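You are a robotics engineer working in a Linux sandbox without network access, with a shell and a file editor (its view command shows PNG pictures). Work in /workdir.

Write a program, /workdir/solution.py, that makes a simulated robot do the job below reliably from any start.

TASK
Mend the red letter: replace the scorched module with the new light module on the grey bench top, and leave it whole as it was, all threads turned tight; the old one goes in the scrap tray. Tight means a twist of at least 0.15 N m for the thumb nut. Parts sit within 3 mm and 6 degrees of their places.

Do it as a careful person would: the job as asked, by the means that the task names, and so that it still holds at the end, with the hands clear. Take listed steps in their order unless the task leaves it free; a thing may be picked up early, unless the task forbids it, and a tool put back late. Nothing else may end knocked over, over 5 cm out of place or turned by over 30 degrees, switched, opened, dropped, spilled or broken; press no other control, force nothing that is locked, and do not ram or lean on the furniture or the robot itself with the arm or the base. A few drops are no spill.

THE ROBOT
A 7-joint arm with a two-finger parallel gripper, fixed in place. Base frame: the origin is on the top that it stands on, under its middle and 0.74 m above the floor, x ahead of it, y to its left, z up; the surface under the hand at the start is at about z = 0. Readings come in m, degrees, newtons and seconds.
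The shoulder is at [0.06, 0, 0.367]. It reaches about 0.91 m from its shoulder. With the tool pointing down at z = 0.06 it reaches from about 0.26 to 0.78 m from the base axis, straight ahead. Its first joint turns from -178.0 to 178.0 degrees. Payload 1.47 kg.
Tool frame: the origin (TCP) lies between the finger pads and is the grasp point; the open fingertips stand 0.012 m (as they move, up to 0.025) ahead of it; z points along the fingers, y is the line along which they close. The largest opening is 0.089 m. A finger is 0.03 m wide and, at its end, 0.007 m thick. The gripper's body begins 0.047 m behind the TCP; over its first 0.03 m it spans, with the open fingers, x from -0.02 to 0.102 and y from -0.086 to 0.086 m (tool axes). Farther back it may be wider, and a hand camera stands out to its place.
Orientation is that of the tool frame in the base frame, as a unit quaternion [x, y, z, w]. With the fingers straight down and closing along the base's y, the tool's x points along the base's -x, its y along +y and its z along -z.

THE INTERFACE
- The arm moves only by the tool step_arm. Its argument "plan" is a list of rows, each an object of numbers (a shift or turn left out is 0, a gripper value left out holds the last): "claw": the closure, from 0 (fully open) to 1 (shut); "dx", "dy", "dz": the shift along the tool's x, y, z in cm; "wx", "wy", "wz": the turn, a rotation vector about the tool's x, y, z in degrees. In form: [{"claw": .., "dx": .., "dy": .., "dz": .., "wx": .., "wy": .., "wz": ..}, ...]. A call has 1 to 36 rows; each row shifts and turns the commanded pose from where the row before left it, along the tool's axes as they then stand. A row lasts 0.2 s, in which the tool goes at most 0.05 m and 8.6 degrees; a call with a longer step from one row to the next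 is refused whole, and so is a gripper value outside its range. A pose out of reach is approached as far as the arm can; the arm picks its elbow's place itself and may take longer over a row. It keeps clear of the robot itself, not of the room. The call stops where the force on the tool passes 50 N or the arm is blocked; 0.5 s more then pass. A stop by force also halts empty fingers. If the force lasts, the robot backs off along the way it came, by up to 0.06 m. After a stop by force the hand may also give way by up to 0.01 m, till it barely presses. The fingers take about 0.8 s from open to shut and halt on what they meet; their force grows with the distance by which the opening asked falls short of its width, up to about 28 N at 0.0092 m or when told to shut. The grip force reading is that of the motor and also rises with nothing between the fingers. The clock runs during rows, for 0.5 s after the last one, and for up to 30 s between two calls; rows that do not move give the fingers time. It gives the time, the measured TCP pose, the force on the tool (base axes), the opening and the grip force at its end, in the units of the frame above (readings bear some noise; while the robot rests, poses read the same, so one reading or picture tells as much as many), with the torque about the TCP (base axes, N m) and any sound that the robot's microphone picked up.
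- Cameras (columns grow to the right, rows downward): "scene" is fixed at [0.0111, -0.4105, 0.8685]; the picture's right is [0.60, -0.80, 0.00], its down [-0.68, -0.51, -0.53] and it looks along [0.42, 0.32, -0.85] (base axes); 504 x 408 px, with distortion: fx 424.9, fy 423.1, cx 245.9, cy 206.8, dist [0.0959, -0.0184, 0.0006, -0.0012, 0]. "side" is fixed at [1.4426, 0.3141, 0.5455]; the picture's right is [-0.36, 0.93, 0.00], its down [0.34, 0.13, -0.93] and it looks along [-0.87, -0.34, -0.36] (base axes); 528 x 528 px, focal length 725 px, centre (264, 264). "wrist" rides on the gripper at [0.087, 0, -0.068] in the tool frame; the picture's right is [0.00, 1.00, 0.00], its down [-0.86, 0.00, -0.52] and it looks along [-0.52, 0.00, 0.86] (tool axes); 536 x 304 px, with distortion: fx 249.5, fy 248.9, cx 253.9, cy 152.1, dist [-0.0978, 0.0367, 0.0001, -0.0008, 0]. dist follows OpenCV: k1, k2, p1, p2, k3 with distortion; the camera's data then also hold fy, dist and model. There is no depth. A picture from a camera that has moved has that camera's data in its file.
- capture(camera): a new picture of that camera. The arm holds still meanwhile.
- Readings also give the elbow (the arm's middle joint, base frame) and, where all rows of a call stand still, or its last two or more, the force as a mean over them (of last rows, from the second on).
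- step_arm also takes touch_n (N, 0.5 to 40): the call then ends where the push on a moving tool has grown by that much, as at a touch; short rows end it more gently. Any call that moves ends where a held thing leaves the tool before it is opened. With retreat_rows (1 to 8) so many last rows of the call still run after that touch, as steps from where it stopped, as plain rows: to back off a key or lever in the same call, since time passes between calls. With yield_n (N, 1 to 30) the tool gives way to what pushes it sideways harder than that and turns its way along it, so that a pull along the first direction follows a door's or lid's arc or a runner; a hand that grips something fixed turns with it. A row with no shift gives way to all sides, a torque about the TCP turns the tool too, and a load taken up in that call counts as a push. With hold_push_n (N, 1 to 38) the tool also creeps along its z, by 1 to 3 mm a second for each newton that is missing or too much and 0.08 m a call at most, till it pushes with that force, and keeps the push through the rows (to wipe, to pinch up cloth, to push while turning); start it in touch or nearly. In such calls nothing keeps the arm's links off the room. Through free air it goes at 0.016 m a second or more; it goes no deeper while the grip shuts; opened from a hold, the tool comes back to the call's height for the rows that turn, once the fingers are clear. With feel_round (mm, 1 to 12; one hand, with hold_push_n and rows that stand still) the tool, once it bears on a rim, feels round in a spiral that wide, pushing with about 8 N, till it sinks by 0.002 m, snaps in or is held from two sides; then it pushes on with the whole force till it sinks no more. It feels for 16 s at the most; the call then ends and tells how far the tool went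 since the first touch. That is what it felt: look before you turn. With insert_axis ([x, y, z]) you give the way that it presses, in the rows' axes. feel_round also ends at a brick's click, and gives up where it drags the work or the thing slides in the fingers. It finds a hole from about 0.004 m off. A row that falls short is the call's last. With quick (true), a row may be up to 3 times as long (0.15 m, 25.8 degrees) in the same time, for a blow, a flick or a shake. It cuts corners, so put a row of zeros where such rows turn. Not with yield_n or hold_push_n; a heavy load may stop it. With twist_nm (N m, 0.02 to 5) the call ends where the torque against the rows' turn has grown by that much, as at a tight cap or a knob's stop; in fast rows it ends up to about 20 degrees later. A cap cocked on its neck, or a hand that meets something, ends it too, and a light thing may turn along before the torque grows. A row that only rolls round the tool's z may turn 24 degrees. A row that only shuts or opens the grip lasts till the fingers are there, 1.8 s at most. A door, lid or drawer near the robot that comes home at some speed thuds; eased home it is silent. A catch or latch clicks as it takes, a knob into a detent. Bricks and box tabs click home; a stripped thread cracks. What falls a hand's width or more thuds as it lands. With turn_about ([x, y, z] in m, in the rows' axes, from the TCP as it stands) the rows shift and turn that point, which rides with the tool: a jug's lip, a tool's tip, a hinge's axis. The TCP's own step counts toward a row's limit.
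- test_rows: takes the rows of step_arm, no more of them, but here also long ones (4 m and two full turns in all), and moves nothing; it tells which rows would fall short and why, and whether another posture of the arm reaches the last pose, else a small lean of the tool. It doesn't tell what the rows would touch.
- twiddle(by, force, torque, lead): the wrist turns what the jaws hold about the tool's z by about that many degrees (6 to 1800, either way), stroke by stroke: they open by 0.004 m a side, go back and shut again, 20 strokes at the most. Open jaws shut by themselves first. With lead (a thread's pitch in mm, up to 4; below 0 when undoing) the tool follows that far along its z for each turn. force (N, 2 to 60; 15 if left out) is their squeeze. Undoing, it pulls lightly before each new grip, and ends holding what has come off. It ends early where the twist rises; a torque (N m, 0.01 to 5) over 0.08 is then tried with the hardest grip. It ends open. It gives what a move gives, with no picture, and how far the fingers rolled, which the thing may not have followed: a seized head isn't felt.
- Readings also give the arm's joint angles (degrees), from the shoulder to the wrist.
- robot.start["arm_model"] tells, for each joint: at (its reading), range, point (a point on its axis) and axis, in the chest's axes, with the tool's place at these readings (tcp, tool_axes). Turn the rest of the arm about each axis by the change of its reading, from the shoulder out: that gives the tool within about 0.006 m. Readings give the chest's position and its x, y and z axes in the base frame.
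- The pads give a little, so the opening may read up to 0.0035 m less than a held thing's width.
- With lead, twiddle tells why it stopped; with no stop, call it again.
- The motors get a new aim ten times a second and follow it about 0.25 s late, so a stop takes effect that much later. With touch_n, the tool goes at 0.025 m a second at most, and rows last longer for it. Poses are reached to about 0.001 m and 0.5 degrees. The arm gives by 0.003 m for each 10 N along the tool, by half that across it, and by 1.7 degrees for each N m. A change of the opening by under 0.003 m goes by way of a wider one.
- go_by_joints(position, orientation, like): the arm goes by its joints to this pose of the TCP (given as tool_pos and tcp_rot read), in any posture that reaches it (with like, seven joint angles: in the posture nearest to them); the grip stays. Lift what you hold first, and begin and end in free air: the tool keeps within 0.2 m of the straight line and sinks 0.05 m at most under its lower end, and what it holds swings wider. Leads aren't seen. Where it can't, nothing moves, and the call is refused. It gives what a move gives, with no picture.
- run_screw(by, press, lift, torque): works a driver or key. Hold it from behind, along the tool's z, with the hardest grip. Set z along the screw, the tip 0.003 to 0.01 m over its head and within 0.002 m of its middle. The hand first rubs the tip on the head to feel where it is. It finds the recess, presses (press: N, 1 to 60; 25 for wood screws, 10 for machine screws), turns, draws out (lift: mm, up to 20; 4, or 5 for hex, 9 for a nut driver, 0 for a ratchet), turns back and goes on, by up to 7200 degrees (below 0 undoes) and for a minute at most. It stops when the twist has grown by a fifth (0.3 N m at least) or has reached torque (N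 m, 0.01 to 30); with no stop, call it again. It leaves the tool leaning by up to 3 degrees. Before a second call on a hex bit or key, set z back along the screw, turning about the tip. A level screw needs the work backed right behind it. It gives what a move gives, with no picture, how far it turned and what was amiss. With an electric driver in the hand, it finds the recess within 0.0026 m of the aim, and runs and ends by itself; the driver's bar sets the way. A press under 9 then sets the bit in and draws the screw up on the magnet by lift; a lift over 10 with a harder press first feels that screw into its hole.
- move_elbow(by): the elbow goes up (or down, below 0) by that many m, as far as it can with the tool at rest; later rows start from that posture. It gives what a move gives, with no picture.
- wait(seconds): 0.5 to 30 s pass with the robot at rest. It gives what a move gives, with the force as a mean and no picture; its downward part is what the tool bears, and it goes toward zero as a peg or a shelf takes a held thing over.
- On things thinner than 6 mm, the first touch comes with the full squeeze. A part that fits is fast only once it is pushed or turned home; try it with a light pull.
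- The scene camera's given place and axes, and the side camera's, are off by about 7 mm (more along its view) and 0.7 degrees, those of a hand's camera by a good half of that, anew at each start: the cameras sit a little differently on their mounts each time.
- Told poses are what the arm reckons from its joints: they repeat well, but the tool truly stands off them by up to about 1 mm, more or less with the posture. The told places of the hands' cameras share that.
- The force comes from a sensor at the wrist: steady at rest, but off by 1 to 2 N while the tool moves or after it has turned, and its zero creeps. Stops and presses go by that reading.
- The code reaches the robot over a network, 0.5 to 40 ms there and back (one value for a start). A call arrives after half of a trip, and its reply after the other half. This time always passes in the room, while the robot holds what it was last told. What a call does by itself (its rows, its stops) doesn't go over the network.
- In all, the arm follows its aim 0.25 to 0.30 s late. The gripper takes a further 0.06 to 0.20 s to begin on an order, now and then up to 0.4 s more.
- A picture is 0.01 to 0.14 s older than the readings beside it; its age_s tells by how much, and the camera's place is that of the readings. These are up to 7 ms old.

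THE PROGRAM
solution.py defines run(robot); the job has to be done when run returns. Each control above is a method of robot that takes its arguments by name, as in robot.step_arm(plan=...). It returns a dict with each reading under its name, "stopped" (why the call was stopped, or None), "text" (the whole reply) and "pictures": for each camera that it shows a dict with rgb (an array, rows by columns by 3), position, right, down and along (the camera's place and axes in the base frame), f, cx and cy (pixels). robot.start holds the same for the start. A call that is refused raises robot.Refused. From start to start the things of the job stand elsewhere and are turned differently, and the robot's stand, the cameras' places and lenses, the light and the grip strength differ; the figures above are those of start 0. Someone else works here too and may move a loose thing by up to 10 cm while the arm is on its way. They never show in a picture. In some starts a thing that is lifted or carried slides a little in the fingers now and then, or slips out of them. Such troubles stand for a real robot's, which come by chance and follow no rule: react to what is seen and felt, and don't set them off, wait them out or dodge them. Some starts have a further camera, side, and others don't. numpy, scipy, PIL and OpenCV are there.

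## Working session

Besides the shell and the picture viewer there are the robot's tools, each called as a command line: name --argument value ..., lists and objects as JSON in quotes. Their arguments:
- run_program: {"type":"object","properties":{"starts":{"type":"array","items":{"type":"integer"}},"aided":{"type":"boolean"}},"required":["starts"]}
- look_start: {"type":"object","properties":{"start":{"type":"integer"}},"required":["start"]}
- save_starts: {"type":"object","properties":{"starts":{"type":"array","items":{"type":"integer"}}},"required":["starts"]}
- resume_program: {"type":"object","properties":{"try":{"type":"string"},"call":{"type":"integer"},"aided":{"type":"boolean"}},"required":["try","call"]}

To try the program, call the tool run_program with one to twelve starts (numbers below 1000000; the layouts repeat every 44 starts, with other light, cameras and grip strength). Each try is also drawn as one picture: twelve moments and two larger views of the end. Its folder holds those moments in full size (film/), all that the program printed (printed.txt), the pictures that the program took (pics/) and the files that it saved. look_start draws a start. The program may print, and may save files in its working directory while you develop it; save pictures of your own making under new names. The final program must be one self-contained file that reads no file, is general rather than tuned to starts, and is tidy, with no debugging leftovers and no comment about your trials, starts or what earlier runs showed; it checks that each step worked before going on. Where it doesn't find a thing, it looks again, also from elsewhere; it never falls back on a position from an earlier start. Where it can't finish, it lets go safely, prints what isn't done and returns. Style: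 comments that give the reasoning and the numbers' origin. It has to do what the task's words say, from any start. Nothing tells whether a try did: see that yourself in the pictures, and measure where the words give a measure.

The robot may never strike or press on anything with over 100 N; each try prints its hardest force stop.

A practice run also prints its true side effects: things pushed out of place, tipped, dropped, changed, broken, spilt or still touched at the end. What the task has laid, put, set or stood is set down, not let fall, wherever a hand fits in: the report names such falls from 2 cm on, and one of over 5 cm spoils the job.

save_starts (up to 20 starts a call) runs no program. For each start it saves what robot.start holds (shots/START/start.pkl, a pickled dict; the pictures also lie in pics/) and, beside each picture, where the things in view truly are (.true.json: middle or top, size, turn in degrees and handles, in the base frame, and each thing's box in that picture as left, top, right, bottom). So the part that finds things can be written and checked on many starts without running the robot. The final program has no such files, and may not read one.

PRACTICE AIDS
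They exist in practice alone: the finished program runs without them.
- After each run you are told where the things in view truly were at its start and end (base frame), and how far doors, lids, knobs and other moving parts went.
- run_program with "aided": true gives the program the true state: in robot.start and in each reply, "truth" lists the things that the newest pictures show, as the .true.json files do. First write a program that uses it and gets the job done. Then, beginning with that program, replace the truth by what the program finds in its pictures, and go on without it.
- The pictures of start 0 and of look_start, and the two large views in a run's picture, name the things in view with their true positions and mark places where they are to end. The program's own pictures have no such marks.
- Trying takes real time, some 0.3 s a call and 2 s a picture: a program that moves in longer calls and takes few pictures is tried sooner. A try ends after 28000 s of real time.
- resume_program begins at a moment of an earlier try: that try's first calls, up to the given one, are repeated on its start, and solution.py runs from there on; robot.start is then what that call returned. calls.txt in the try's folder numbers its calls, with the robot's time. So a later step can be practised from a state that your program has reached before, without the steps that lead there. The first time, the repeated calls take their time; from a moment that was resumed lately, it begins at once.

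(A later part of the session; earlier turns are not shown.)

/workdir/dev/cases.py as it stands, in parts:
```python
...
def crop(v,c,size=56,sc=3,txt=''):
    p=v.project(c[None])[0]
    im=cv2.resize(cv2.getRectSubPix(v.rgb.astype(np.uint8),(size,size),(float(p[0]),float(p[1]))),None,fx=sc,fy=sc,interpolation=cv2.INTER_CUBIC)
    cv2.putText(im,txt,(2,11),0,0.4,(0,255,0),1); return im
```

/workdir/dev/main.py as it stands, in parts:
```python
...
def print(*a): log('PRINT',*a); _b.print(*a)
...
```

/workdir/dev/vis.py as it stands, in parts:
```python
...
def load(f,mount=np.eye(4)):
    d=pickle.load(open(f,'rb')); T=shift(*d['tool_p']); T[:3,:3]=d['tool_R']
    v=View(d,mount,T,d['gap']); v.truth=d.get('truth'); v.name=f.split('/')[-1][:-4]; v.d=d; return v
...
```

run_program --starts '[1001,2003,3008,4013,5026,6040,7010,8023,9037,10006,11020,12036]'

```text
start 1001: the program ran to its end; ended at 917 s after 494 calls; force stops 0; side effects: none; picture: runs/036_start1001/film.png
truly, at the start (base frame, m): light module middle [0.063, -0.204, 0.008], turned -135.0 degrees; letter shell middle [0.306, -0.215, 0.03], turned 180.0 degrees; thumb nut middle [0.354, -0.297, 0.057], turned 180.0 degrees; thumb nut middle [0.252, -0.141, 0.057], turned 180.0 degrees; scrap tray top [0.657, -0.084, 0.004], turned -144.0 degrees; scrap tray middle [0.657, -0.084, 0.013], turned -144.0 degrees; letter plaque middle [0.307, -0.215, 0.03], turned 180.0 degrees
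truly, at the end (base frame, m): light module middle [0.352, -0.198, 0.021], turned 91.0 degrees; letter shell middle [0.305, -0.217, 0.03], turned -179.0 degrees; thumb nut middle [0.354, -0.298, 0.057], turned 84.0 degrees; thumb nut middle [0.249, -0.144, 0.057], turned 113.0 degrees; scorched module middle [0.657, -0.084, 0.012], turned -24.0 degrees; scrap tray top [0.657, -0.084, 0.004], turned -144.0 degrees; letter plaque middle [0.306, -0.217, 0.03], turned -179.0 degrees; leaflet middle [0.233, -0.484, 0.133], turned 178.0 degrees; scrap tray middle [0.657, -0.084, 0.013], turned -144.0 degrees
The letter is mended.

start 2003: the program ran to its end; ended at 977 s after 545 calls; force stops 0; side effects: none; picture: runs/036_start2003/film.png
truly, at the start (base frame, m): light module middle [-0.024, -0.25, 0.008], turned 39.0 degrees; letter shell middle [0.156, -0.265, 0.03], turned 180.0 degrees; thumb nut middle [0.204, -0.347, 0.057], turned 180.0 degrees; thumb nut middle [0.102, -0.191, 0.057], turned 180.0 degrees; scrap tray top [0.368, -0.189, 0.004], turned 142.0 degrees; leaflet middle [0.18, -0.536, 0.133], turned 179.0 degrees; letter plaque middle [0.157, -0.265, 0.03], turned 180.0 degrees
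truly, at the end (base frame, m): light module middle [0.203, -0.246, 0.021], turned 89.0 degrees; letter shell middle [0.154, -0.265, 0.03], turned 180.0 degrees; thumb nut middle [0.202, -0.347, 0.057], turned -73.0 degrees; thumb nut middle [0.101, -0.19, 0.057], turned -163.0 degrees; scorched module middle [0.367, -0.19, 0.012], turned -127.0 degrees; scrap tray top [0.368, -0.189, 0.004], turned 142.0 degrees; letter plaque middle [0.156, -0.264, 0.03], turned 180.0 degrees; leaflet middle [0.18, -0.536, 0.133], turned 179.0 degrees; scrap tray middle [0.368, -0.189, 0.013], turned 142.0 degrees
The letter is mended.

start 3008: the program ran to its end; ended at 766 s after 429 calls; force stops 0; side effects: none; picture: runs/036_start3008/film.png
truly, at the start (base frame, m): light module middle [0.142, -0.29, 0.008], turned 37.0 degrees; letter shell middle [0.306, -0.265, 0.03], turned 180.0 degrees; thumb nut middle [0.354, -0.347, 0.057], turned 180.0 degrees; thumb nut middle [0.252, -0.191, 0.057], turned 180.0 degrees; scrap tray top [0.654, -0.119, 0.004], turned -143.0 degrees; letter plaque middle [0.307, -0.265, 0.03], turned 180.0 degrees; leaflet middle [0.393, -0.522, 0.133], turned 177.0 degrees
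truly, at the end (base frame, m): light module middle [0.351, -0.248, 0.021], turned 90.0 degrees; letter shell middle [0.303, -0.266, 0.03], turned -180.0 degrees; thumb nut middle [0.352, -0.348, 0.057], turned 78.0 degrees; thumb nut middle [0.249, -0.192, 0.057], turned 15.0 degrees; scorched module middle [0.654, -0.12, 0.012], turned -112.0 degrees; scrap tray top [0.654, -0.119, 0.004], turned -143.0 degrees; letter plaque middle [0.305, -0.266, 0.03], turned -180.0 degrees; leaflet middle [0.393, -0.522, 0.133], turned 177.0 degrees; scrap tray middle [0.654, -0.119, 0.013], turned -143.0 degrees
The letter is mended.

start 4013: the program ran to its end; ended at 778 s after 430 calls; force stops 0; side effects: none; picture: runs/036_start4013/film.png
truly, at the start (base frame, m): light module middle [0.293, 0.139, 0.008], turned -155.0 degrees; letter shell middle [0.315, 0.356, 0.03], turned -90.0 degrees; thumb nut middle [0.397, 0.404, 0.057], turned -90.0 degrees; thumb nut middle [0.241, 0.302, 0.057], turned -90.0 degrees; scrap tray top [0.292, 0.606, 0.004], turned -112.0 degrees; letter plaque middle [0.315, 0.358, 0.03], turned -90.0 degrees; leaflet middle [0.574, 0.29, 0.133], turned -92.0 degrees; scrap tray middle [0.292, 0.606, 0.013], turned -112.0 degrees
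truly, at the end (base frame, m): light module middle [0.297, 0.402, 0.021], turned -180.0 degrees; letter shell middle [0.314, 0.354, 0.03], turned -90.0 degrees; thumb nut middle [0.396, 0.403, 0.057], turned 175.0 degrees; thumb nut middle [0.241, 0.3, 0.057], turned 164.0 degrees; scorched module middle [0.292, 0.606, 0.012], turned 8.0 degrees; scrap tray top [0.292, 0.606, 0.004], turned -112.0 degrees; letter plaque middle [0.315, 0.356, 0.03], turned -89.0 degrees; leaflet middle [0.574, 0.29, 0.133], turned -92.0 degrees; scrap tray middle [0.292, 0.606, 0.013], turned -112.0 degrees
The letter is mended.

start 5026: the program ran to its end; ended at 846 s after 497 calls; force stops 0; side effects: none; picture: runs/036_start5026/film.png
truly, at the start (base frame, m): light module middle [0.001, -0.393, 0.008], turned 91.0 degrees; letter shell middle [0.206, -0.315, 0.03], turned 180.0 degrees; thumb nut middle [0.254, -0.397, 0.057], turned 180.0 degrees; thumb nut middle [0.152, -0.241, 0.057], turned 180.0 degrees; scrap tray top [0.472, -0.15, 0.004], turned 177.0 degrees; scrap tray middle [0.472, -0.15, 0.013], turned 177.0 degrees; letter plaque middle [0.207, -0.315, 0.03], turned 180.0 degrees
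truly, at the end (base frame, m): light module middle [0.252, -0.295, 0.021], turned -90.0 degrees; letter shell middle [0.203, -0.313, 0.03], turned -180.0 degrees; thumb nut middle [0.253, -0.395, 0.057], turned 69.0 degrees; thumb nut middle [0.15, -0.239, 0.057], turned 43.0 degrees; scorched module middle [0.471, -0.152, 0.012], turned -123.0 degrees; scrap tray top [0.472, -0.15, 0.004], turned 177.0 degrees; letter plaque middle [0.206, -0.313, 0.03], turned -180.0 degrees; leaflet middle [0.178, -0.567, 0.133], turned 177.0 degrees; scrap tray middle [0.472, -0.15, 0.013], turned 177.0 degrees
The letter is mended.

start 6040: the program ran to its end; ended at 813 s after 461 calls; force stops 0; side effects: none; picture: runs/036_start6040/film.png
truly, at the start (base frame, m): light module middle [-0.006, -0.225, 0.008], turned 122.0 degrees; letter shell middle [0.256, -0.265, 0.03], turned 180.0 degrees; thumb nut middle [0.304, -0.347, 0.057], turned 180.0 degrees; thumb nut middle [0.202, -0.191, 0.057], turned 180.0 degrees; scrap tray top [0.631, -0.264, 0.004], turned -169.0 degrees; scrap tray middle [0.631, -0.264, 0.013], turned -169.0 degrees; letter plaque middle [0.257, -0.265, 0.03], turned 180.0 degrees
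truly, at the end (base frame, m): light module middle [0.304, -0.245, 0.021], turned 91.0 degrees; letter shell middle [0.256, -0.265, 0.03], turned -179.0 degrees; thumb nut middle [0.306, -0.345, 0.057], turned 73.0 degrees; thumb nut middle [0.201, -0.191, 0.057], turned -6.0 degrees; scrap tray top [0.631, -0.264, 0.004], turned -169.0 degrees; letter plaque middle [0.258, -0.264, 0.03], turned -179.0 degrees; leaflet middle [0.279, -0.516, 0.133], turned -176.0 degrees; scrap tray middle [0.631, -0.264, 0.013], turned -169.0 degrees
The letter is mended.

start 7010: the program ran to its end; ended at 727 s after 399 calls; force stops 0; side effects: none; picture: runs/036_start7010/film.png
truly, at the start (base frame, m): light module middle [0.055, -0.315, 0.008], turned -174.0 degrees; letter shell middle [0.306, -0.315, 0.03], turned -180.0 degrees; thumb nut middle [0.354, -0.397, 0.057], turned 180.0 degrees; thumb nut middle [0.252, -0.241, 0.057], turned 180.0 degrees; scrap tray top [0.578, -0.348, 0.004], turned 152.0 degrees; letter plaque middle [0.308, -0.315, 0.03], turned -180.0 degrees; leaflet middle [0.405, -0.558, 0.133], turned 179.0 degrees
truly, at the end (base frame, m): light module middle [0.353, -0.297, 0.021], turned -90.0 degrees; letter shell middle [0.305, -0.315, 0.03], turned 180.0 degrees; thumb nut middle [0.353, -0.397, 0.057], turned 80.0 degrees; thumb nut middle [0.251, -0.241, 0.057], turned 104.0 degrees; scorched module middle [0.579, -0.348, 0.012], turned -118.0 degrees; scrap tray top [0.578, -0.348, 0.004], turned 152.0 degrees; letter plaque middle [0.307, -0.315, 0.03], turned 180.0 degrees; leaflet middle [0.405, -0.558, 0.133], turned 179.0 degrees; scrap tray middle [0.578, -0.348, 0.013], turned 152.0 degrees
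The letter is mended.

start 8023: the program ran to its end; ended at 729 s after 409 calls; force stops 0; side effects: none; picture: runs/036_start8023/film.png
truly, at the start (base frame, m): light module middle [0.346, -0.13, 0.008], turned -143.0 degrees; letter shell middle [0.474, 0.029, 0.03], turned -135.0 degrees; thumb nut middle [0.566, 0.005, 0.057], turned -135.0 degrees; thumb nut middle [0.384, 0.043, 0.057], turned -135.0 degrees; scrap tray top [0.623, 0.333, 0.004], turned -111.0 degrees; leaflet middle [0.626, -0.188, 0.133], turned -136.0 degrees; letter plaque middle [0.476, 0.03, 0.03], turned -135.0 degrees
truly, at the end (base frame, m): light module middle [0.495, 0.076, 0.021], turned -45.0 degrees; letter shell middle [0.475, 0.029, 0.03], turned -135.0 degrees; thumb nut middle [0.566, 0.005, 0.057], turned 122.0 degrees; thumb nut middle [0.383, 0.043, 0.057], turned 119.0 degrees; scorched module middle [0.623, 0.334, 0.012], turned -128.0 degrees; scrap tray top [0.623, 0.333, 0.004], turned -111.0 degrees; letter plaque middle [0.475, 0.03, 0.03], turned -135.0 degrees; leaflet middle [0.626, -0.188, 0.133], turned -136.0 degrees; scrap tray middle [0.623, 0.333, 0.013], turned -111.0 degrees
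The letter is mended.

start 9037: the program ran to its end; ended at 930 s after 531 calls; force stops 0; side effects: none; picture: runs/036_start9037/film.png
truly, at the start (base frame, m): light module middle [0.054, -0.282, 0.008], turned -138.0 degrees; letter shell middle [0.206, -0.265, 0.03], turned 180.0 degrees; thumb nut middle [0.254, -0.347, 0.057], turned 180.0 degrees; thumb nut middle [0.152, -0.191, 0.057], turned 180.0 degrees; scrap tray top [0.488, -0.339, 0.004], turned 167.0 degrees; leaflet middle [0.111, -0.524, 0.133], turned 175.0 degrees; letter plaque middle [0.207, -0.265, 0.03], turned 180.0 degrees; scrap tray middle [0.488, -0.339, 0.013], turned 167.0 degrees
truly, at the end (base frame, m): light module middle [0.252, -0.247, 0.021], turned -90.0 degrees; letter shell middle [0.203, -0.264, 0.03], turned 180.0 degrees; thumb nut middle [0.252, -0.347, 0.057], turned 75.0 degrees; thumb nut middle [0.15, -0.19, 0.057], turned -33.0 degrees; scorched module middle [0.486, -0.34, 0.012], turned 168.0 degrees; scrap tray top [0.488, -0.339, 0.004], turned 167.0 degrees; letter plaque middle [0.205, -0.265, 0.03], turned 180.0 degrees; leaflet middle [0.111, -0.524, 0.133], turned 175.0 degrees; scrap tray middle [0.488, -0.339, 0.013], turned 167.0 degrees
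The letter is mended.

start 10006: the program ran to its end; ended at 784 s after 421 calls; force stops 0; side effects: none; picture: runs/036_start10006/film.png
truly, at the start (base frame, m): light module middle [0.425, -0.049, 0.008], turned 5.0 degrees; letter shell middle [0.306, -0.315, 0.03], turned 180.0 degrees; thumb nut middle [0.354, -0.397, 0.057], turned 180.0 degrees; thumb nut middle [0.252, -0.241, 0.057], turned 180.0 degrees; scrap tray top [0.589, -0.162, 0.004], turned 146.0 degrees; leaflet middle [0.253, -0.567, 0.133], turned -177.0 degrees; letter plaque middle [0.307, -0.315, 0.03], turned 180.0 degrees
truly, at the end (base frame, m): light module middle [0.354, -0.296, 0.021], turned 90.0 degrees; letter shell middle [0.305, -0.315, 0.03], turned -180.0 degrees; thumb nut middle [0.354, -0.396, 0.057], turned 76.0 degrees; thumb nut middle [0.251, -0.24, 0.057], turned 83.0 degrees; scorched module middle [0.59, -0.162, 0.012], turned -125.0 degrees; scrap tray top [0.589, -0.162, 0.004], turned 146.0 degrees; letter plaque middle [0.307, -0.314, 0.03], turned -180.0 degrees; leaflet middle [0.253, -0.567, 0.133], turned -177.0 degrees; scrap tray middle [0.589, -0.162, 0.013], turned 146.0 degrees
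The letter is mended.

start 11020: the program ran to its end; ended at 734 s after 407 calls; force stops 0; side effects: none; picture: runs/036_start11020/film.png
truly, at the start (base frame, m): light module middle [0.257, 0.187, 0.008], turned -54.0 degrees; letter shell middle [0.315, 0.356, 0.03], turned -90.0 degrees; thumb nut middle [0.397, 0.404, 0.057], turned -90.0 degrees; thumb nut middle [0.241, 0.302, 0.057], turned -90.0 degrees; scrap tray top [0.3, 0.623, 0.004], turned -85.0 degrees; letter plaque middle [0.315, 0.358, 0.03], turned -90.0 degrees; scrap tray middle [0.3, 0.623, 0.013], turned -85.0 degrees
truly, at the end (base frame, m): light module middle [0.298, 0.404, 0.021], turned -1.0 degrees; letter shell middle [0.316, 0.357, 0.03], turned -90.0 degrees; thumb nut middle [0.397, 0.403, 0.057], turned 170.0 degrees; thumb nut middle [0.241, 0.302, 0.057], turned 166.0 degrees; scorched module middle [0.304, 0.624, 0.012], turned 3.0 degrees; scrap tray top [0.3, 0.623, 0.004], turned -85.0 degrees; letter plaque middle [0.315, 0.357, 0.03], turned -90.0 degrees; leaflet middle [0.592, 0.347, 0.133], turned -91.0 degrees; scrap tray middle [0.3, 0.623, 0.013], turned -85.0 degrees
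The letter is mended.

start 12036: the program ran to its end; ended at 1015 s after 579 calls; force stops 0; side effects: none; picture: runs/036_start12036/film.png
truly, at the start (base frame, m): light module middle [-0.011, -0.225, 0.008], turned -152.0 degrees; letter shell middle [0.256, -0.215, 0.03], turned 180.0 degrees; thumb nut middle [0.304, -0.297, 0.057], turned 180.0 degrees; thumb nut middle [0.202, -0.141, 0.057], turned 180.0 degrees; scrap tray top [0.519, -0.172, 0.004], turned -171.0 degrees; scrap tray middle [0.519, -0.172, 0.013], turned -171.0 degrees; letter plaque middle [0.257, -0.215, 0.03], turned 180.0 degrees
truly, at the end (base frame, m): light module middle [0.303, -0.196, 0.021], turned -90.0 degrees; letter shell middle [0.255, -0.216, 0.03], turned -179.0 degrees; thumb nut middle [0.305, -0.297, 0.057], turned -162.0 degrees; thumb nut middle [0.2, -0.142, 0.057], turned 132.0 degrees; scorched module middle [0.518, -0.172, 0.012], turned -81.0 degrees; scrap tray top [0.519, -0.172, 0.004], turned -171.0 degrees; letter plaque middle [0.257, -0.215, 0.03], turned -179.0 degrees; leaflet middle [0.248, -0.475, 0.133], turned -173.0 degrees; scrap tray middle [0.519, -0.172, 0.013], turned -171.0 degrees
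The letter is mended.
```

View /workdir/runs/036_start6040/film.png

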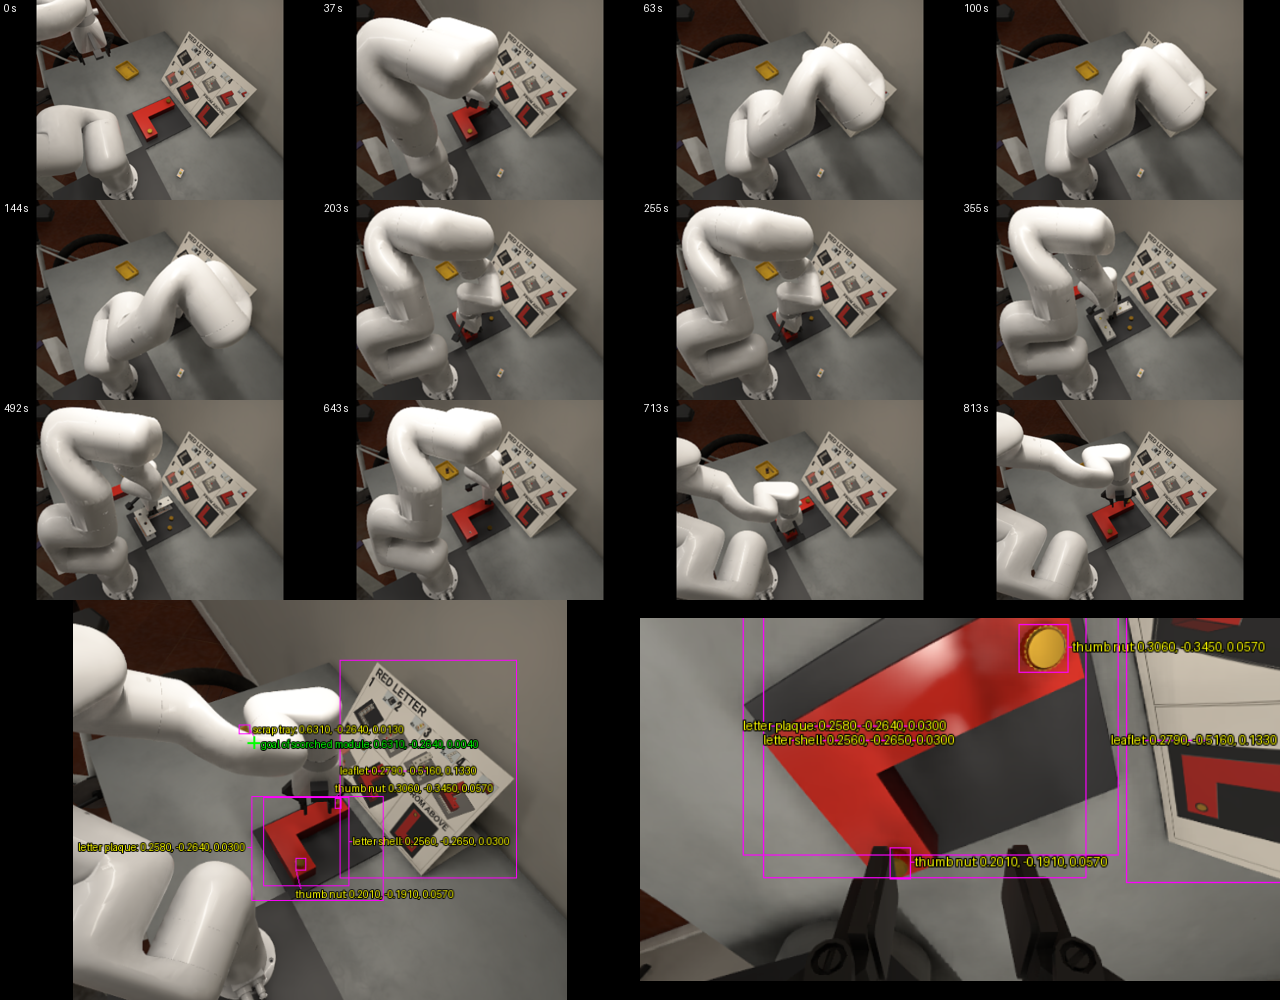

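```bash
cd /workdir; ls runs/036_start6040 runs/036_start6040/film; ls runs/036_start6040/pics | wc -l; head -5 runs/036_start6040/calls.txt | cut -c1-250; tail -30 runs/036_start6040/calls.txt | cut -c1-250
```

```text
runs/036_start6040:
calls.txt
film
film.png
pics
printed.txt
solution.py

runs/036_start6040/film:
00_0s.png
01_37s.png
02_63s.png
03_100s.png
04_144s.png
05_203s.png
06_255s.png
07_355s.png
08_492s.png
09_643s.png
10_713s.png
11_813s.png
138
1 1.2 s step_arm
2 5.7 s step_arm
3 5.7 s capture
4 7.3 s step_arm
5 7.3 s capture
432 783.9 s step_arm
433 784.6 s step_arm
434 785.4 s step_arm
435 786.1 s step_arm
436 786.9 s step_arm
437 787.6 s step_arm
438 788.4 s step_arm
439 789.1 s step_arm
440 789.8 s step_arm
441 790.6 s step_arm
442 791.3 s step_arm
443 792.5 s step_arm
444 794.6 s step_arm
445 797.1 s step_arm
446 800.0 s step_arm
447 800.8 s step_arm
448 801.5 s step_arm
449 802.3 s step_arm
450 803.0 s step_arm
451 803.8 s step_arm
452 804.5 s step_arm
453 805.2 s step_arm
454 806.0 s step_arm
455 806.7 s step_arm
456 808.2 s step_arm
457 809.1 s step_arm
458 810.7 s step_arm
459 810.7 s capture
460 812.8 s step_arm
461 812.8 s capture
```

```bash
cd /workdir && python - <<'E'
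from PIL import Image
im=Image.open('runs/036_start6040/film/10_713s.png'); print(im.size)
w,h=im.size
cx,cy=int(w*(767-677)/247),int(h*70/200)
im.crop((cx-50,cy-40,cx+50,cy+40)).resize((600,480),Image.LANCZOS).save('/tmp/tray6040.png')
E
for d in runs/035_start512 runs/035_start503 runs/034_start418 runs/036_*; do echo "$d $(ls $d/pics/*.png | wc -l): $(ls $d/pics | grep png | grep -v wrist | sed 's/.png//' | tr '\n' ' ')"; done; sed -n '/def find_loose/,/def [a-z_]*(self.*$/p' src/g_eyes.py | head -5; grep -n "def " src/g_eyes.py
```

```text
(640, 400)
runs/035_start512 83: 000_scene 000_side 
runs/035_start503 73: 000_scene 000_side 
runs/034_start418 102: 000_scene 000_side 
runs/036_start10006 69: 000_scene 000_side 
runs/036_start1001 78: 000_scene 000_side 
runs/036_start11020 69: 000_scene 000_side 
runs/036_start12036 84: 000_scene 000_side 
runs/036_start2003 70: 000_scene 000_side 
runs/036_start3008 69: 000_scene 000_side 
runs/036_start4013 75: 000_scene 000_side 
runs/036_start5026 89: 000_scene 000_side 
runs/036_start6040 69: 000_scene 000_side 
runs/036_start7010 69: 000_scene 000_side 
runs/036_start8023 69: 000_scene 000_side 
runs/036_start9037 71: 000_scene 000_side 
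    def find_loose(self, thing):
        """Find a thing that has fallen or been moved: first round its last place, then further off."""
        if thing.part.small:
            # The close looks go between the fingers; no other thing is held while a small one is sought.
            self.arm.rise()
6:    def __init__(self, part, base=None, seat=None):
12:    def pose(self):
16:    def pose(self, pose):
19:    def hand_to(self, base):
23:    def upright(self):
30:    def __init__(self):
38:    def room(self, points):
43:    def solids(self, but):
48:    def distance(self, points, but):
52:    def bears(self, thing, pose):
58:    def settled(self, thing, pose):
66:    def free_places(self, thing, outline, yaws, margin):
105:    def __init__(self, arm, scene):
110:    def look_down(self, point, z, roll=None, aside=0.0):
122:    def look_round(self, point, z, out):
135:    def letter_candidates(self):
145:    def survey(self):
160:    def take_overview(self):
164:    def map_bench(self):
167:    def calibrate_on(self, shell):
186:    def confirm(self, view, thing):
200:    def still_there(self, view, thing):
203:    def sight_letter(self):
224:    def bench_views(self):
232:    def places_round(self, middle, radius):
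236:    def find_on_bench(self, thing):
260:    def poses_of_large(self, thing, point):
269:    def poses_of_small(self, thing, point):
284:    def find_loose(self, thing):
298:    def find_again(self, thing):
```

View /tmp/tray6040.png

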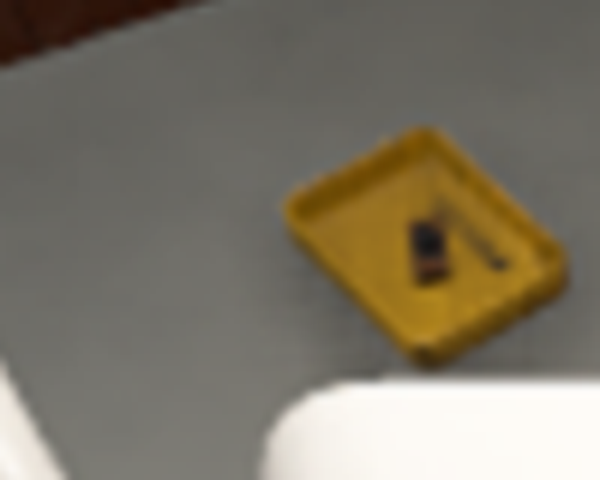

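```bash
cd /workdir && cat > dev/sheet.py <<'E'
import sys,glob
from PIL import Image,ImageDraw
d=sys.argv[1]; a=int(sys.argv[2]); b=int(sys.argv[3]); cols=int(sys.argv[4]) if len(sys.argv)>4 else 8
fs=sorted(glob.glob(f'/workdir/runs/{d}/pics/*wrist.png'))[a:b]
w=1600//cols; im0=Image.open(fs[0]); h=int(w*im0.size[1]/im0.size[0])
S=Image.new('RGB',(w*cols,h*((len(fs)+cols-1)//cols)))
for i,f in enumerate(fs):
    t=Image.open(f).convert('RGB').resize((w,h),Image.LANCZOS); ImageDraw.Draw(t).text((2,2),str(a+i),fill=(0,255,0))
    S.paste(t,(i%cols*w,i//cols*h))
S.save(f'/tmp/sheet_{d}.png')
E
for s in 1001 12036 4013 5026 9037 2003; do python dev/sheet.py 036_start$s 12 200 9; done; sed -n 284,310p src/g_eyes.py
```

```text
    def find_loose(self, thing):
        """Find a thing that has fallen or been moved: first round its last place, then further off."""
        if thing.part.small:
            # The close looks go between the fingers; no other thing is held while a small one is sought.
            self.arm.rise()
            self.arm.open_to(FULL_GAP)
        last = thing.pose[:3, 3]
        for point in [last, *self.places_round(last, 0.18)]:
            for pose, share in (self.poses_of_small if thing.part.small else self.poses_of_large)(thing, point):
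                if share > AGREES:
                    thing.base, thing.seat = None, self.scene.settled(thing, pose)
                    return
        raise Trouble(f"the {thing.part.name} is no longer found")

    def find_again(self, thing):
        """Find a thing that isn't where it was known; the letter may have been moved with it."""
        letter, known = self.scene.letter, thing.pose
        if letter in (thing, thing.base):
            self.sight_letter()
        if thing is self.scene.tray:
            self.find_on_bench(thing)
        elif thing is not letter and apart(thing.pose, known) < 0.003:
            self.find_loose(thing)
        thing.faint = apart(thing.pose, known) < 0.003
```

View /tmp/sheet_036_start5026.png

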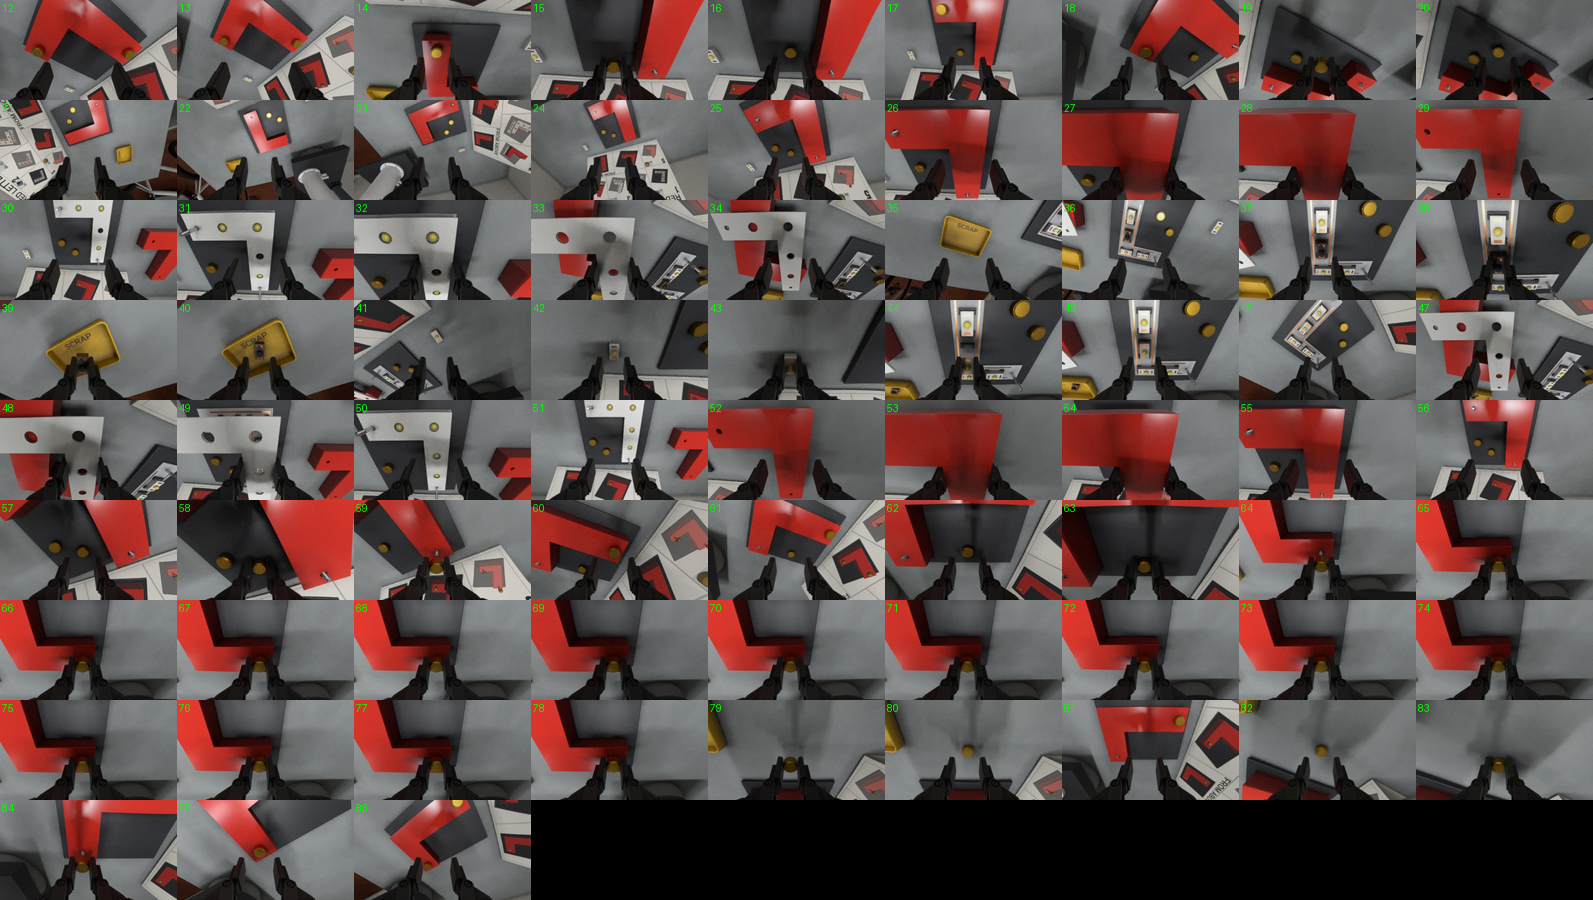

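View /tmp/sheet_036_start12036.png

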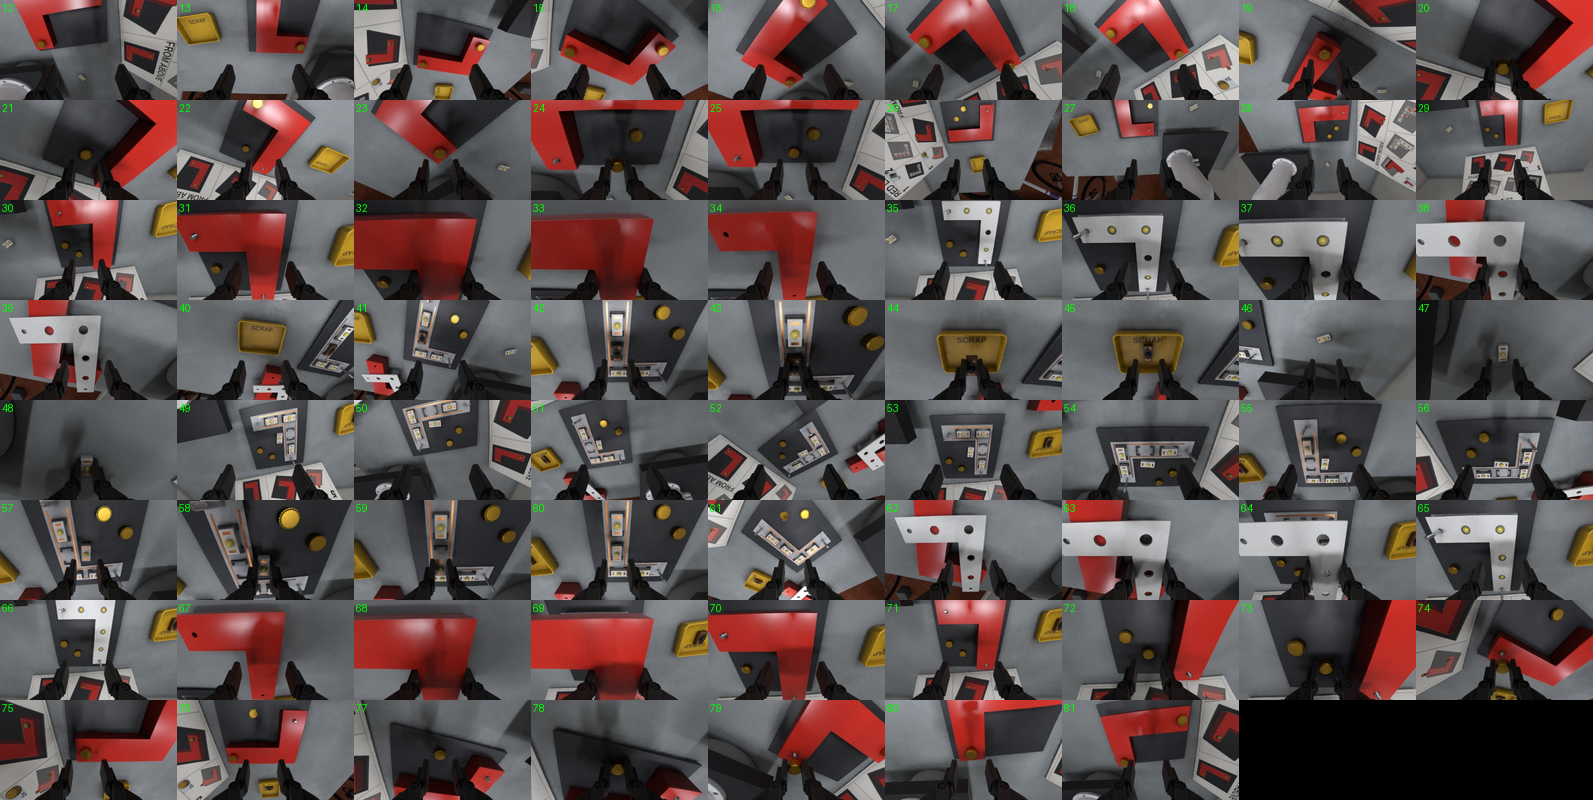

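View /tmp/sheet_036_start1001.png

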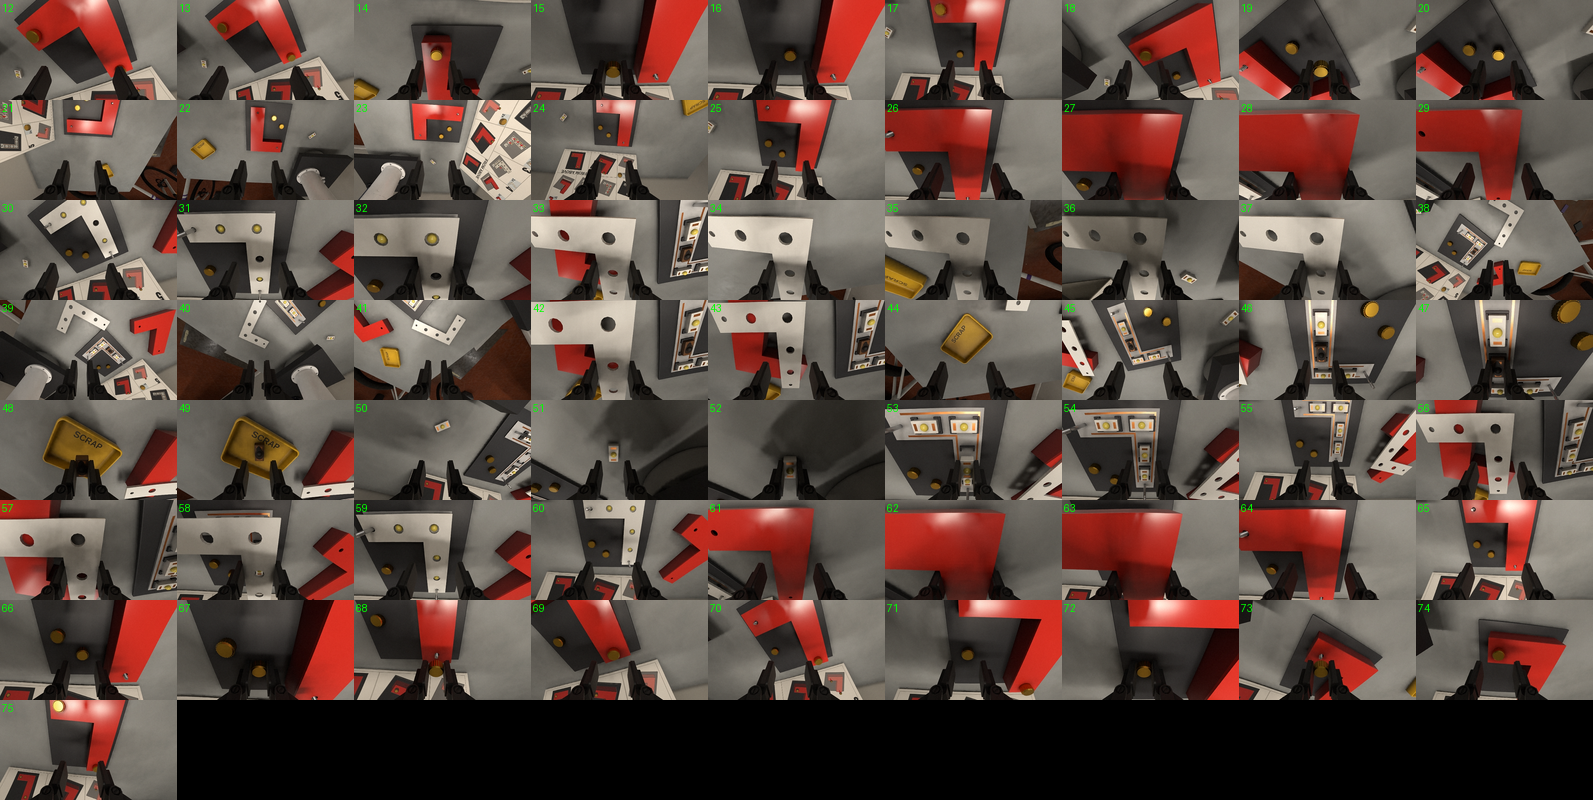

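View /tmp/sheet_036_start4013.png

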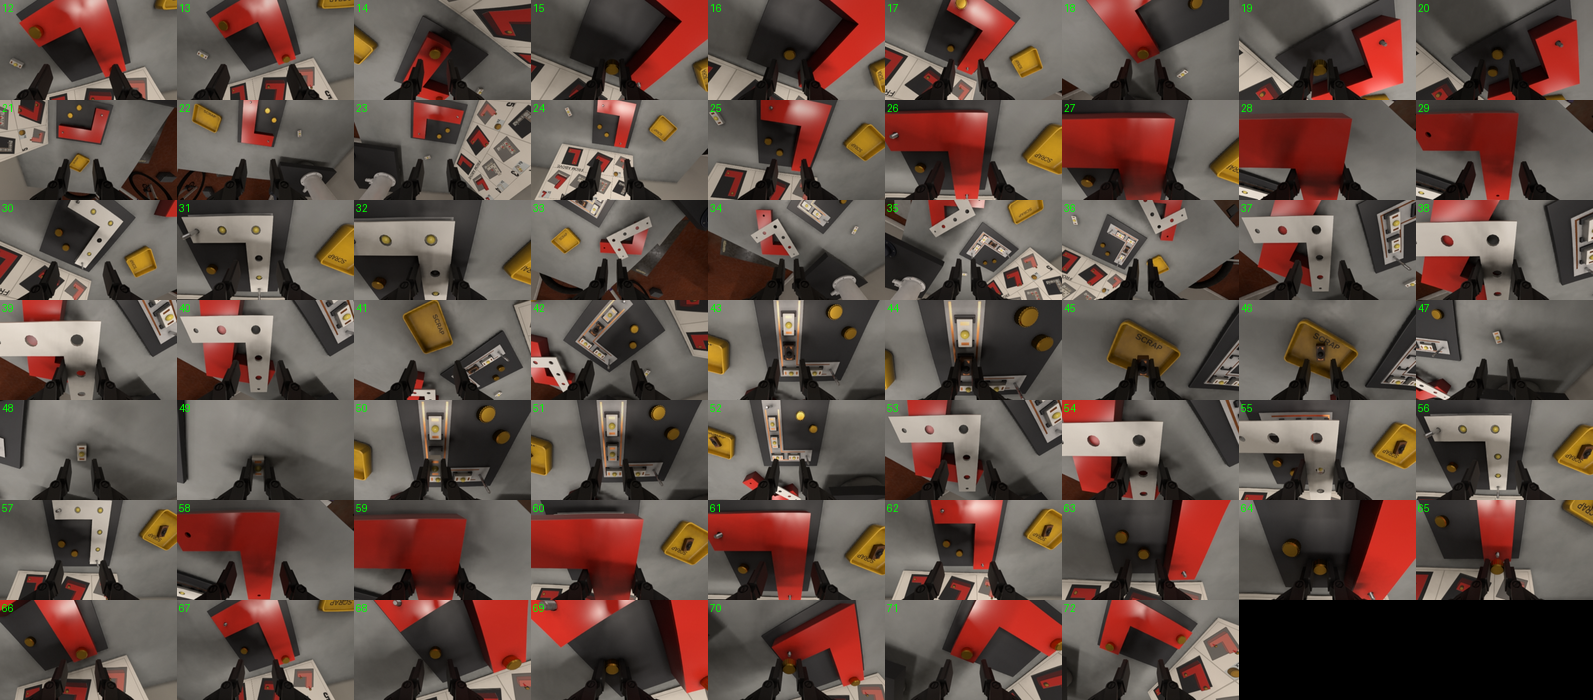

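```bash
cd /workdir && python dev/sheet.py 036_start1001 32 44 4; python dev/sheet.py 036_start5026 62 68 3; ls runs/036_start1001/pics | grep wrist.png | sed -n 33,45p | tr '\n' ' '; python - <<'E'
import json,glob
for d,a,b in (('036_start1001',31,45),('036_start5026',62,86)):
    fs=sorted(glob.glob(f'/workdir/runs/{d}/pics/*wrist*.json'))
    caps=[l.split() for l in open(f'/workdir/runs/{d}/calls.txt') if 'capture' in l]
    for i in range(a,b):
        j=json.load(open(fs[i])); print(d,i,caps[i-1][:2],[round(1000*x,1) for x in j['position']],[round(x,2) for x in j['right']])
E
sed -n 186,222p src/g_eyes.py
```

```text
217_wrist.png 222_wrist.png 230_wrist.png 239_wrist.png 252_wrist.png 259_wrist.png 269_wrist.png 271_wrist.png 275_wrist.png 277_wrist.png 291_wrist.png 297_wrist.png 299_wrist.png 036_start1001 31 ['175', '337.7'] [352.5, -106.1, 147.3] [1.0, -0.0, -0.0]
036_start1001 32 ['180', '344.3'] [352.4, -107.0, 106.6] [1.0, 0.0, 0.0]
036_start1001 33 ['185', '355.1'] [483.3, -333.7, 162.5] [-0.97, 0.26, 0.0]
036_start1001 34 ['192', '366.4'] [386.9, -53.9, 120.4] [-0.96, 0.27, -0.0]
036_start1001 35 ['200', '383.7'] [549.5, 119.2, 128.3] [0.25, 0.97, -0.01]
036_start1001 36 ['212', '406.0'] [-110.1, -259.9, 128.7] [0.26, 0.97, -0.02]
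036_start1001 37 ['219', '419.4'] [408.5, -7.1, 130.5] [-0.7, -0.71, -0.01]
036_start1001 38 ['228', '437.6'] [298.1, 49.5, 368.0] [0.74, 0.67, 0.0]
036_start1001 39 ['230', '441.3'] [421.2, 43.6, 367.2] [0.67, -0.74, -0.0]
036_start1001 40 ['234', '447.8'] [415.2, -78.9, 367.4] [-0.74, -0.67, 0.0]
036_start1001 41 ['236', '451.5'] [291.6, -73.7, 367.6] [-0.67, 0.74, -0.0]
036_start1001 42 ['248', '482.0'] [486.6, -318.6, 168.5] [-0.97, 0.26, -0.0]
036_start1001 43 ['254', '489.4'] [485.5, -319.1, 171.9] [-0.96, 0.27, -0.0]
036_start1001 44 ['256', '492.6'] [626.6, -173.7, 216.7] [-0.96, 0.27, 0.0]
036_start5026 62 ['362', '617.1'] [225.4, -338.7, 145.7] [0.01, -1.0, -0.0]
036_start5026 63 ['367', '622.6'] [225.6, -338.5, 105.9] [0.01, -1.0, -0.0]
036_start5026 64 ['375', '638.5'] [148.6, -327.6, 176.2] [-1.0, -0.01, 0.0]
036_start5026 65 ['381', '649.5'] [149.2, -331.3, 155.1] [-1.0, -0.01, 0.01]
036_start5026 66 ['383', '650.7'] [149.3, -331.1, 157.8] [-1.0, -0.01, 0.01]
036_start5026 67 ['390', '662.3'] [149.5, -331.0, 155.2] [-1.0, -0.01, -0.0]
036_start5026 68 ['392', '663.5'] [148.8, -331.2, 157.6] [-1.0, -0.01, -0.0]
036_start5026 69 ['396', '671.8'] [152.8, -330.8, 154.8] [-1.0, -0.01, 0.01]
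036_start5026 70 ['398', '672.9'] [152.7, -330.8, 157.3] [-1.0, -0.01, 0.01]
036_start5026 71 ['402', '681.2'] [149.8, -329.9, 154.2] [-1.0, -0.01, -0.0]
036_start5026 72 ['404', '682.4'] [149.9, -329.6, 157.5] [-1.0, -0.01, 0.0]
036_start5026 73 ['408', '690.7'] [147.6, -330.2, 154.8] [-1.0, -0.0, 0.0]
036_start5026 74 ['410', '691.9'] [147.1, -330.3, 157.5] [-1.0, -0.01, 0.0]
036_start5026 75 ['414', '700.0'] [148.0, -333.0, 154.4] [-1.0, -0.01, 0.0]
036_start5026 76 ['416', '701.2'] [147.9, -332.7, 157.7] [-1.0, -0.01, 0.0]
036_start5026 77 ['421', '710.7'] [151.0, -333.9, 154.3] [-1.0, -0.01, 0.0]
036_start5026 78 ['423', '711.9'] [150.4, -333.9, 157.3] [-1.0, -0.01, 0.0]
036_start5026 79 ['427', '718.1'] [489.2, -319.2, 136.3] [0.01, -1.0, 0.0]
036_start5026 80 ['433', '725.7'] [489.5, -318.6, 135.6] [0.01, -1.0, -0.01]
036_start5026 81 ['436', '729.8'] [290.4, -317.7, 237.2] [0.01, -1.0, 0.0]
036_start5026 82 ['439', '732.9'] [478.2, -276.4, 136.6] [0.5, -0.87, -0.0]
036_start5026 83 ['444', '738.3'] [477.8, -275.0, 95.2] [0.51, -0.86, -0.01]
036_start5026 84 ['449', '745.6'] [236.7, -239.3, 175.2] [0.01, -1.0, -0.0]
036_start5026 85 ['495', '844.0'] [219.8, -290.7, 185.5] [-0.58, -0.82, -0.01]
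    def confirm(self, view, thing):
        """Measure an upright thing that should be within a few mm of its known place; tells whether it is."""
        part, near, solids = thing.part, thing.pose, self.scene.solids(thing)
        pose, share = fit([view], part.shape, near, LEVEL, 8, solids)
        if share < 0.9:
            # Its edges may have been laid on neighbouring ones.
            pose, share = unless_beaten((pose, share), (fit([view], part.shape, near, LEVEL, 6, solids, nudge=nudge)
                                                        for nudge in lifted(circle(0, 0, 0.003, 6), 0)))
        if share > AGREES:
            thing.pose = pose
            return True
        # Rounded edges fade in some lights; then it is enough that its colour shows there.
        return any(apart(hit, near) < 1.5 * part.cell for _, hit in part.search_near(view, near[:3, 3]))

    def still_there(self, view, thing):
        return self.confirm(view, thing) or thing.faint

    def sight_letter(self):
        """Measure the plaque anew: it lies loose, and creeps by a few mm when it is worked on."""
        scene, letter = self.scene, self.scene.letter
        # Without its covers, the pale circuit board passes for the plate.
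        part, seat = next(((thing.part, thing.seat[2, 3]) for thing in (scene.shell, scene.plate)
                           if thing.base is letter), (REFLECTOR, BOARD_TOP - PLATE_HEIGHT))
        for z, roll in ((0.17, None), (SURVEY_HEIGHT, 45), (0.17, 0), (SURVEY_HEIGHT, -45), (0.17, -60)):
            known = letter.pose
            view = self.look_down(known[:3, 3], z, roll)
            hits = [fit([view], part.shape, hit)[0] for _, hit in part.search(view, raised(known, seat)[:3, 3], 0.3)
                    if apart(hit, known) < MOVED_AT_MOST]
            unmoved, *moved = (fit([view], PLAQUE, at_height(guess, 0), others=[
                (shape, guess @ inv(at_height(known, guess[2, 3])) @ place) for shape, place in scene.solids(letter)])
                for guess in [known, *hits])
            pose, share = unless_beaten(unmoved, moved)
            if share > AGREES:
                letter.pose = pose
                if z < SURVEY_HEIGHT and apart(pose, known) < 0.02:
                    return view
        raise Trouble("the letter is no longer found")
```

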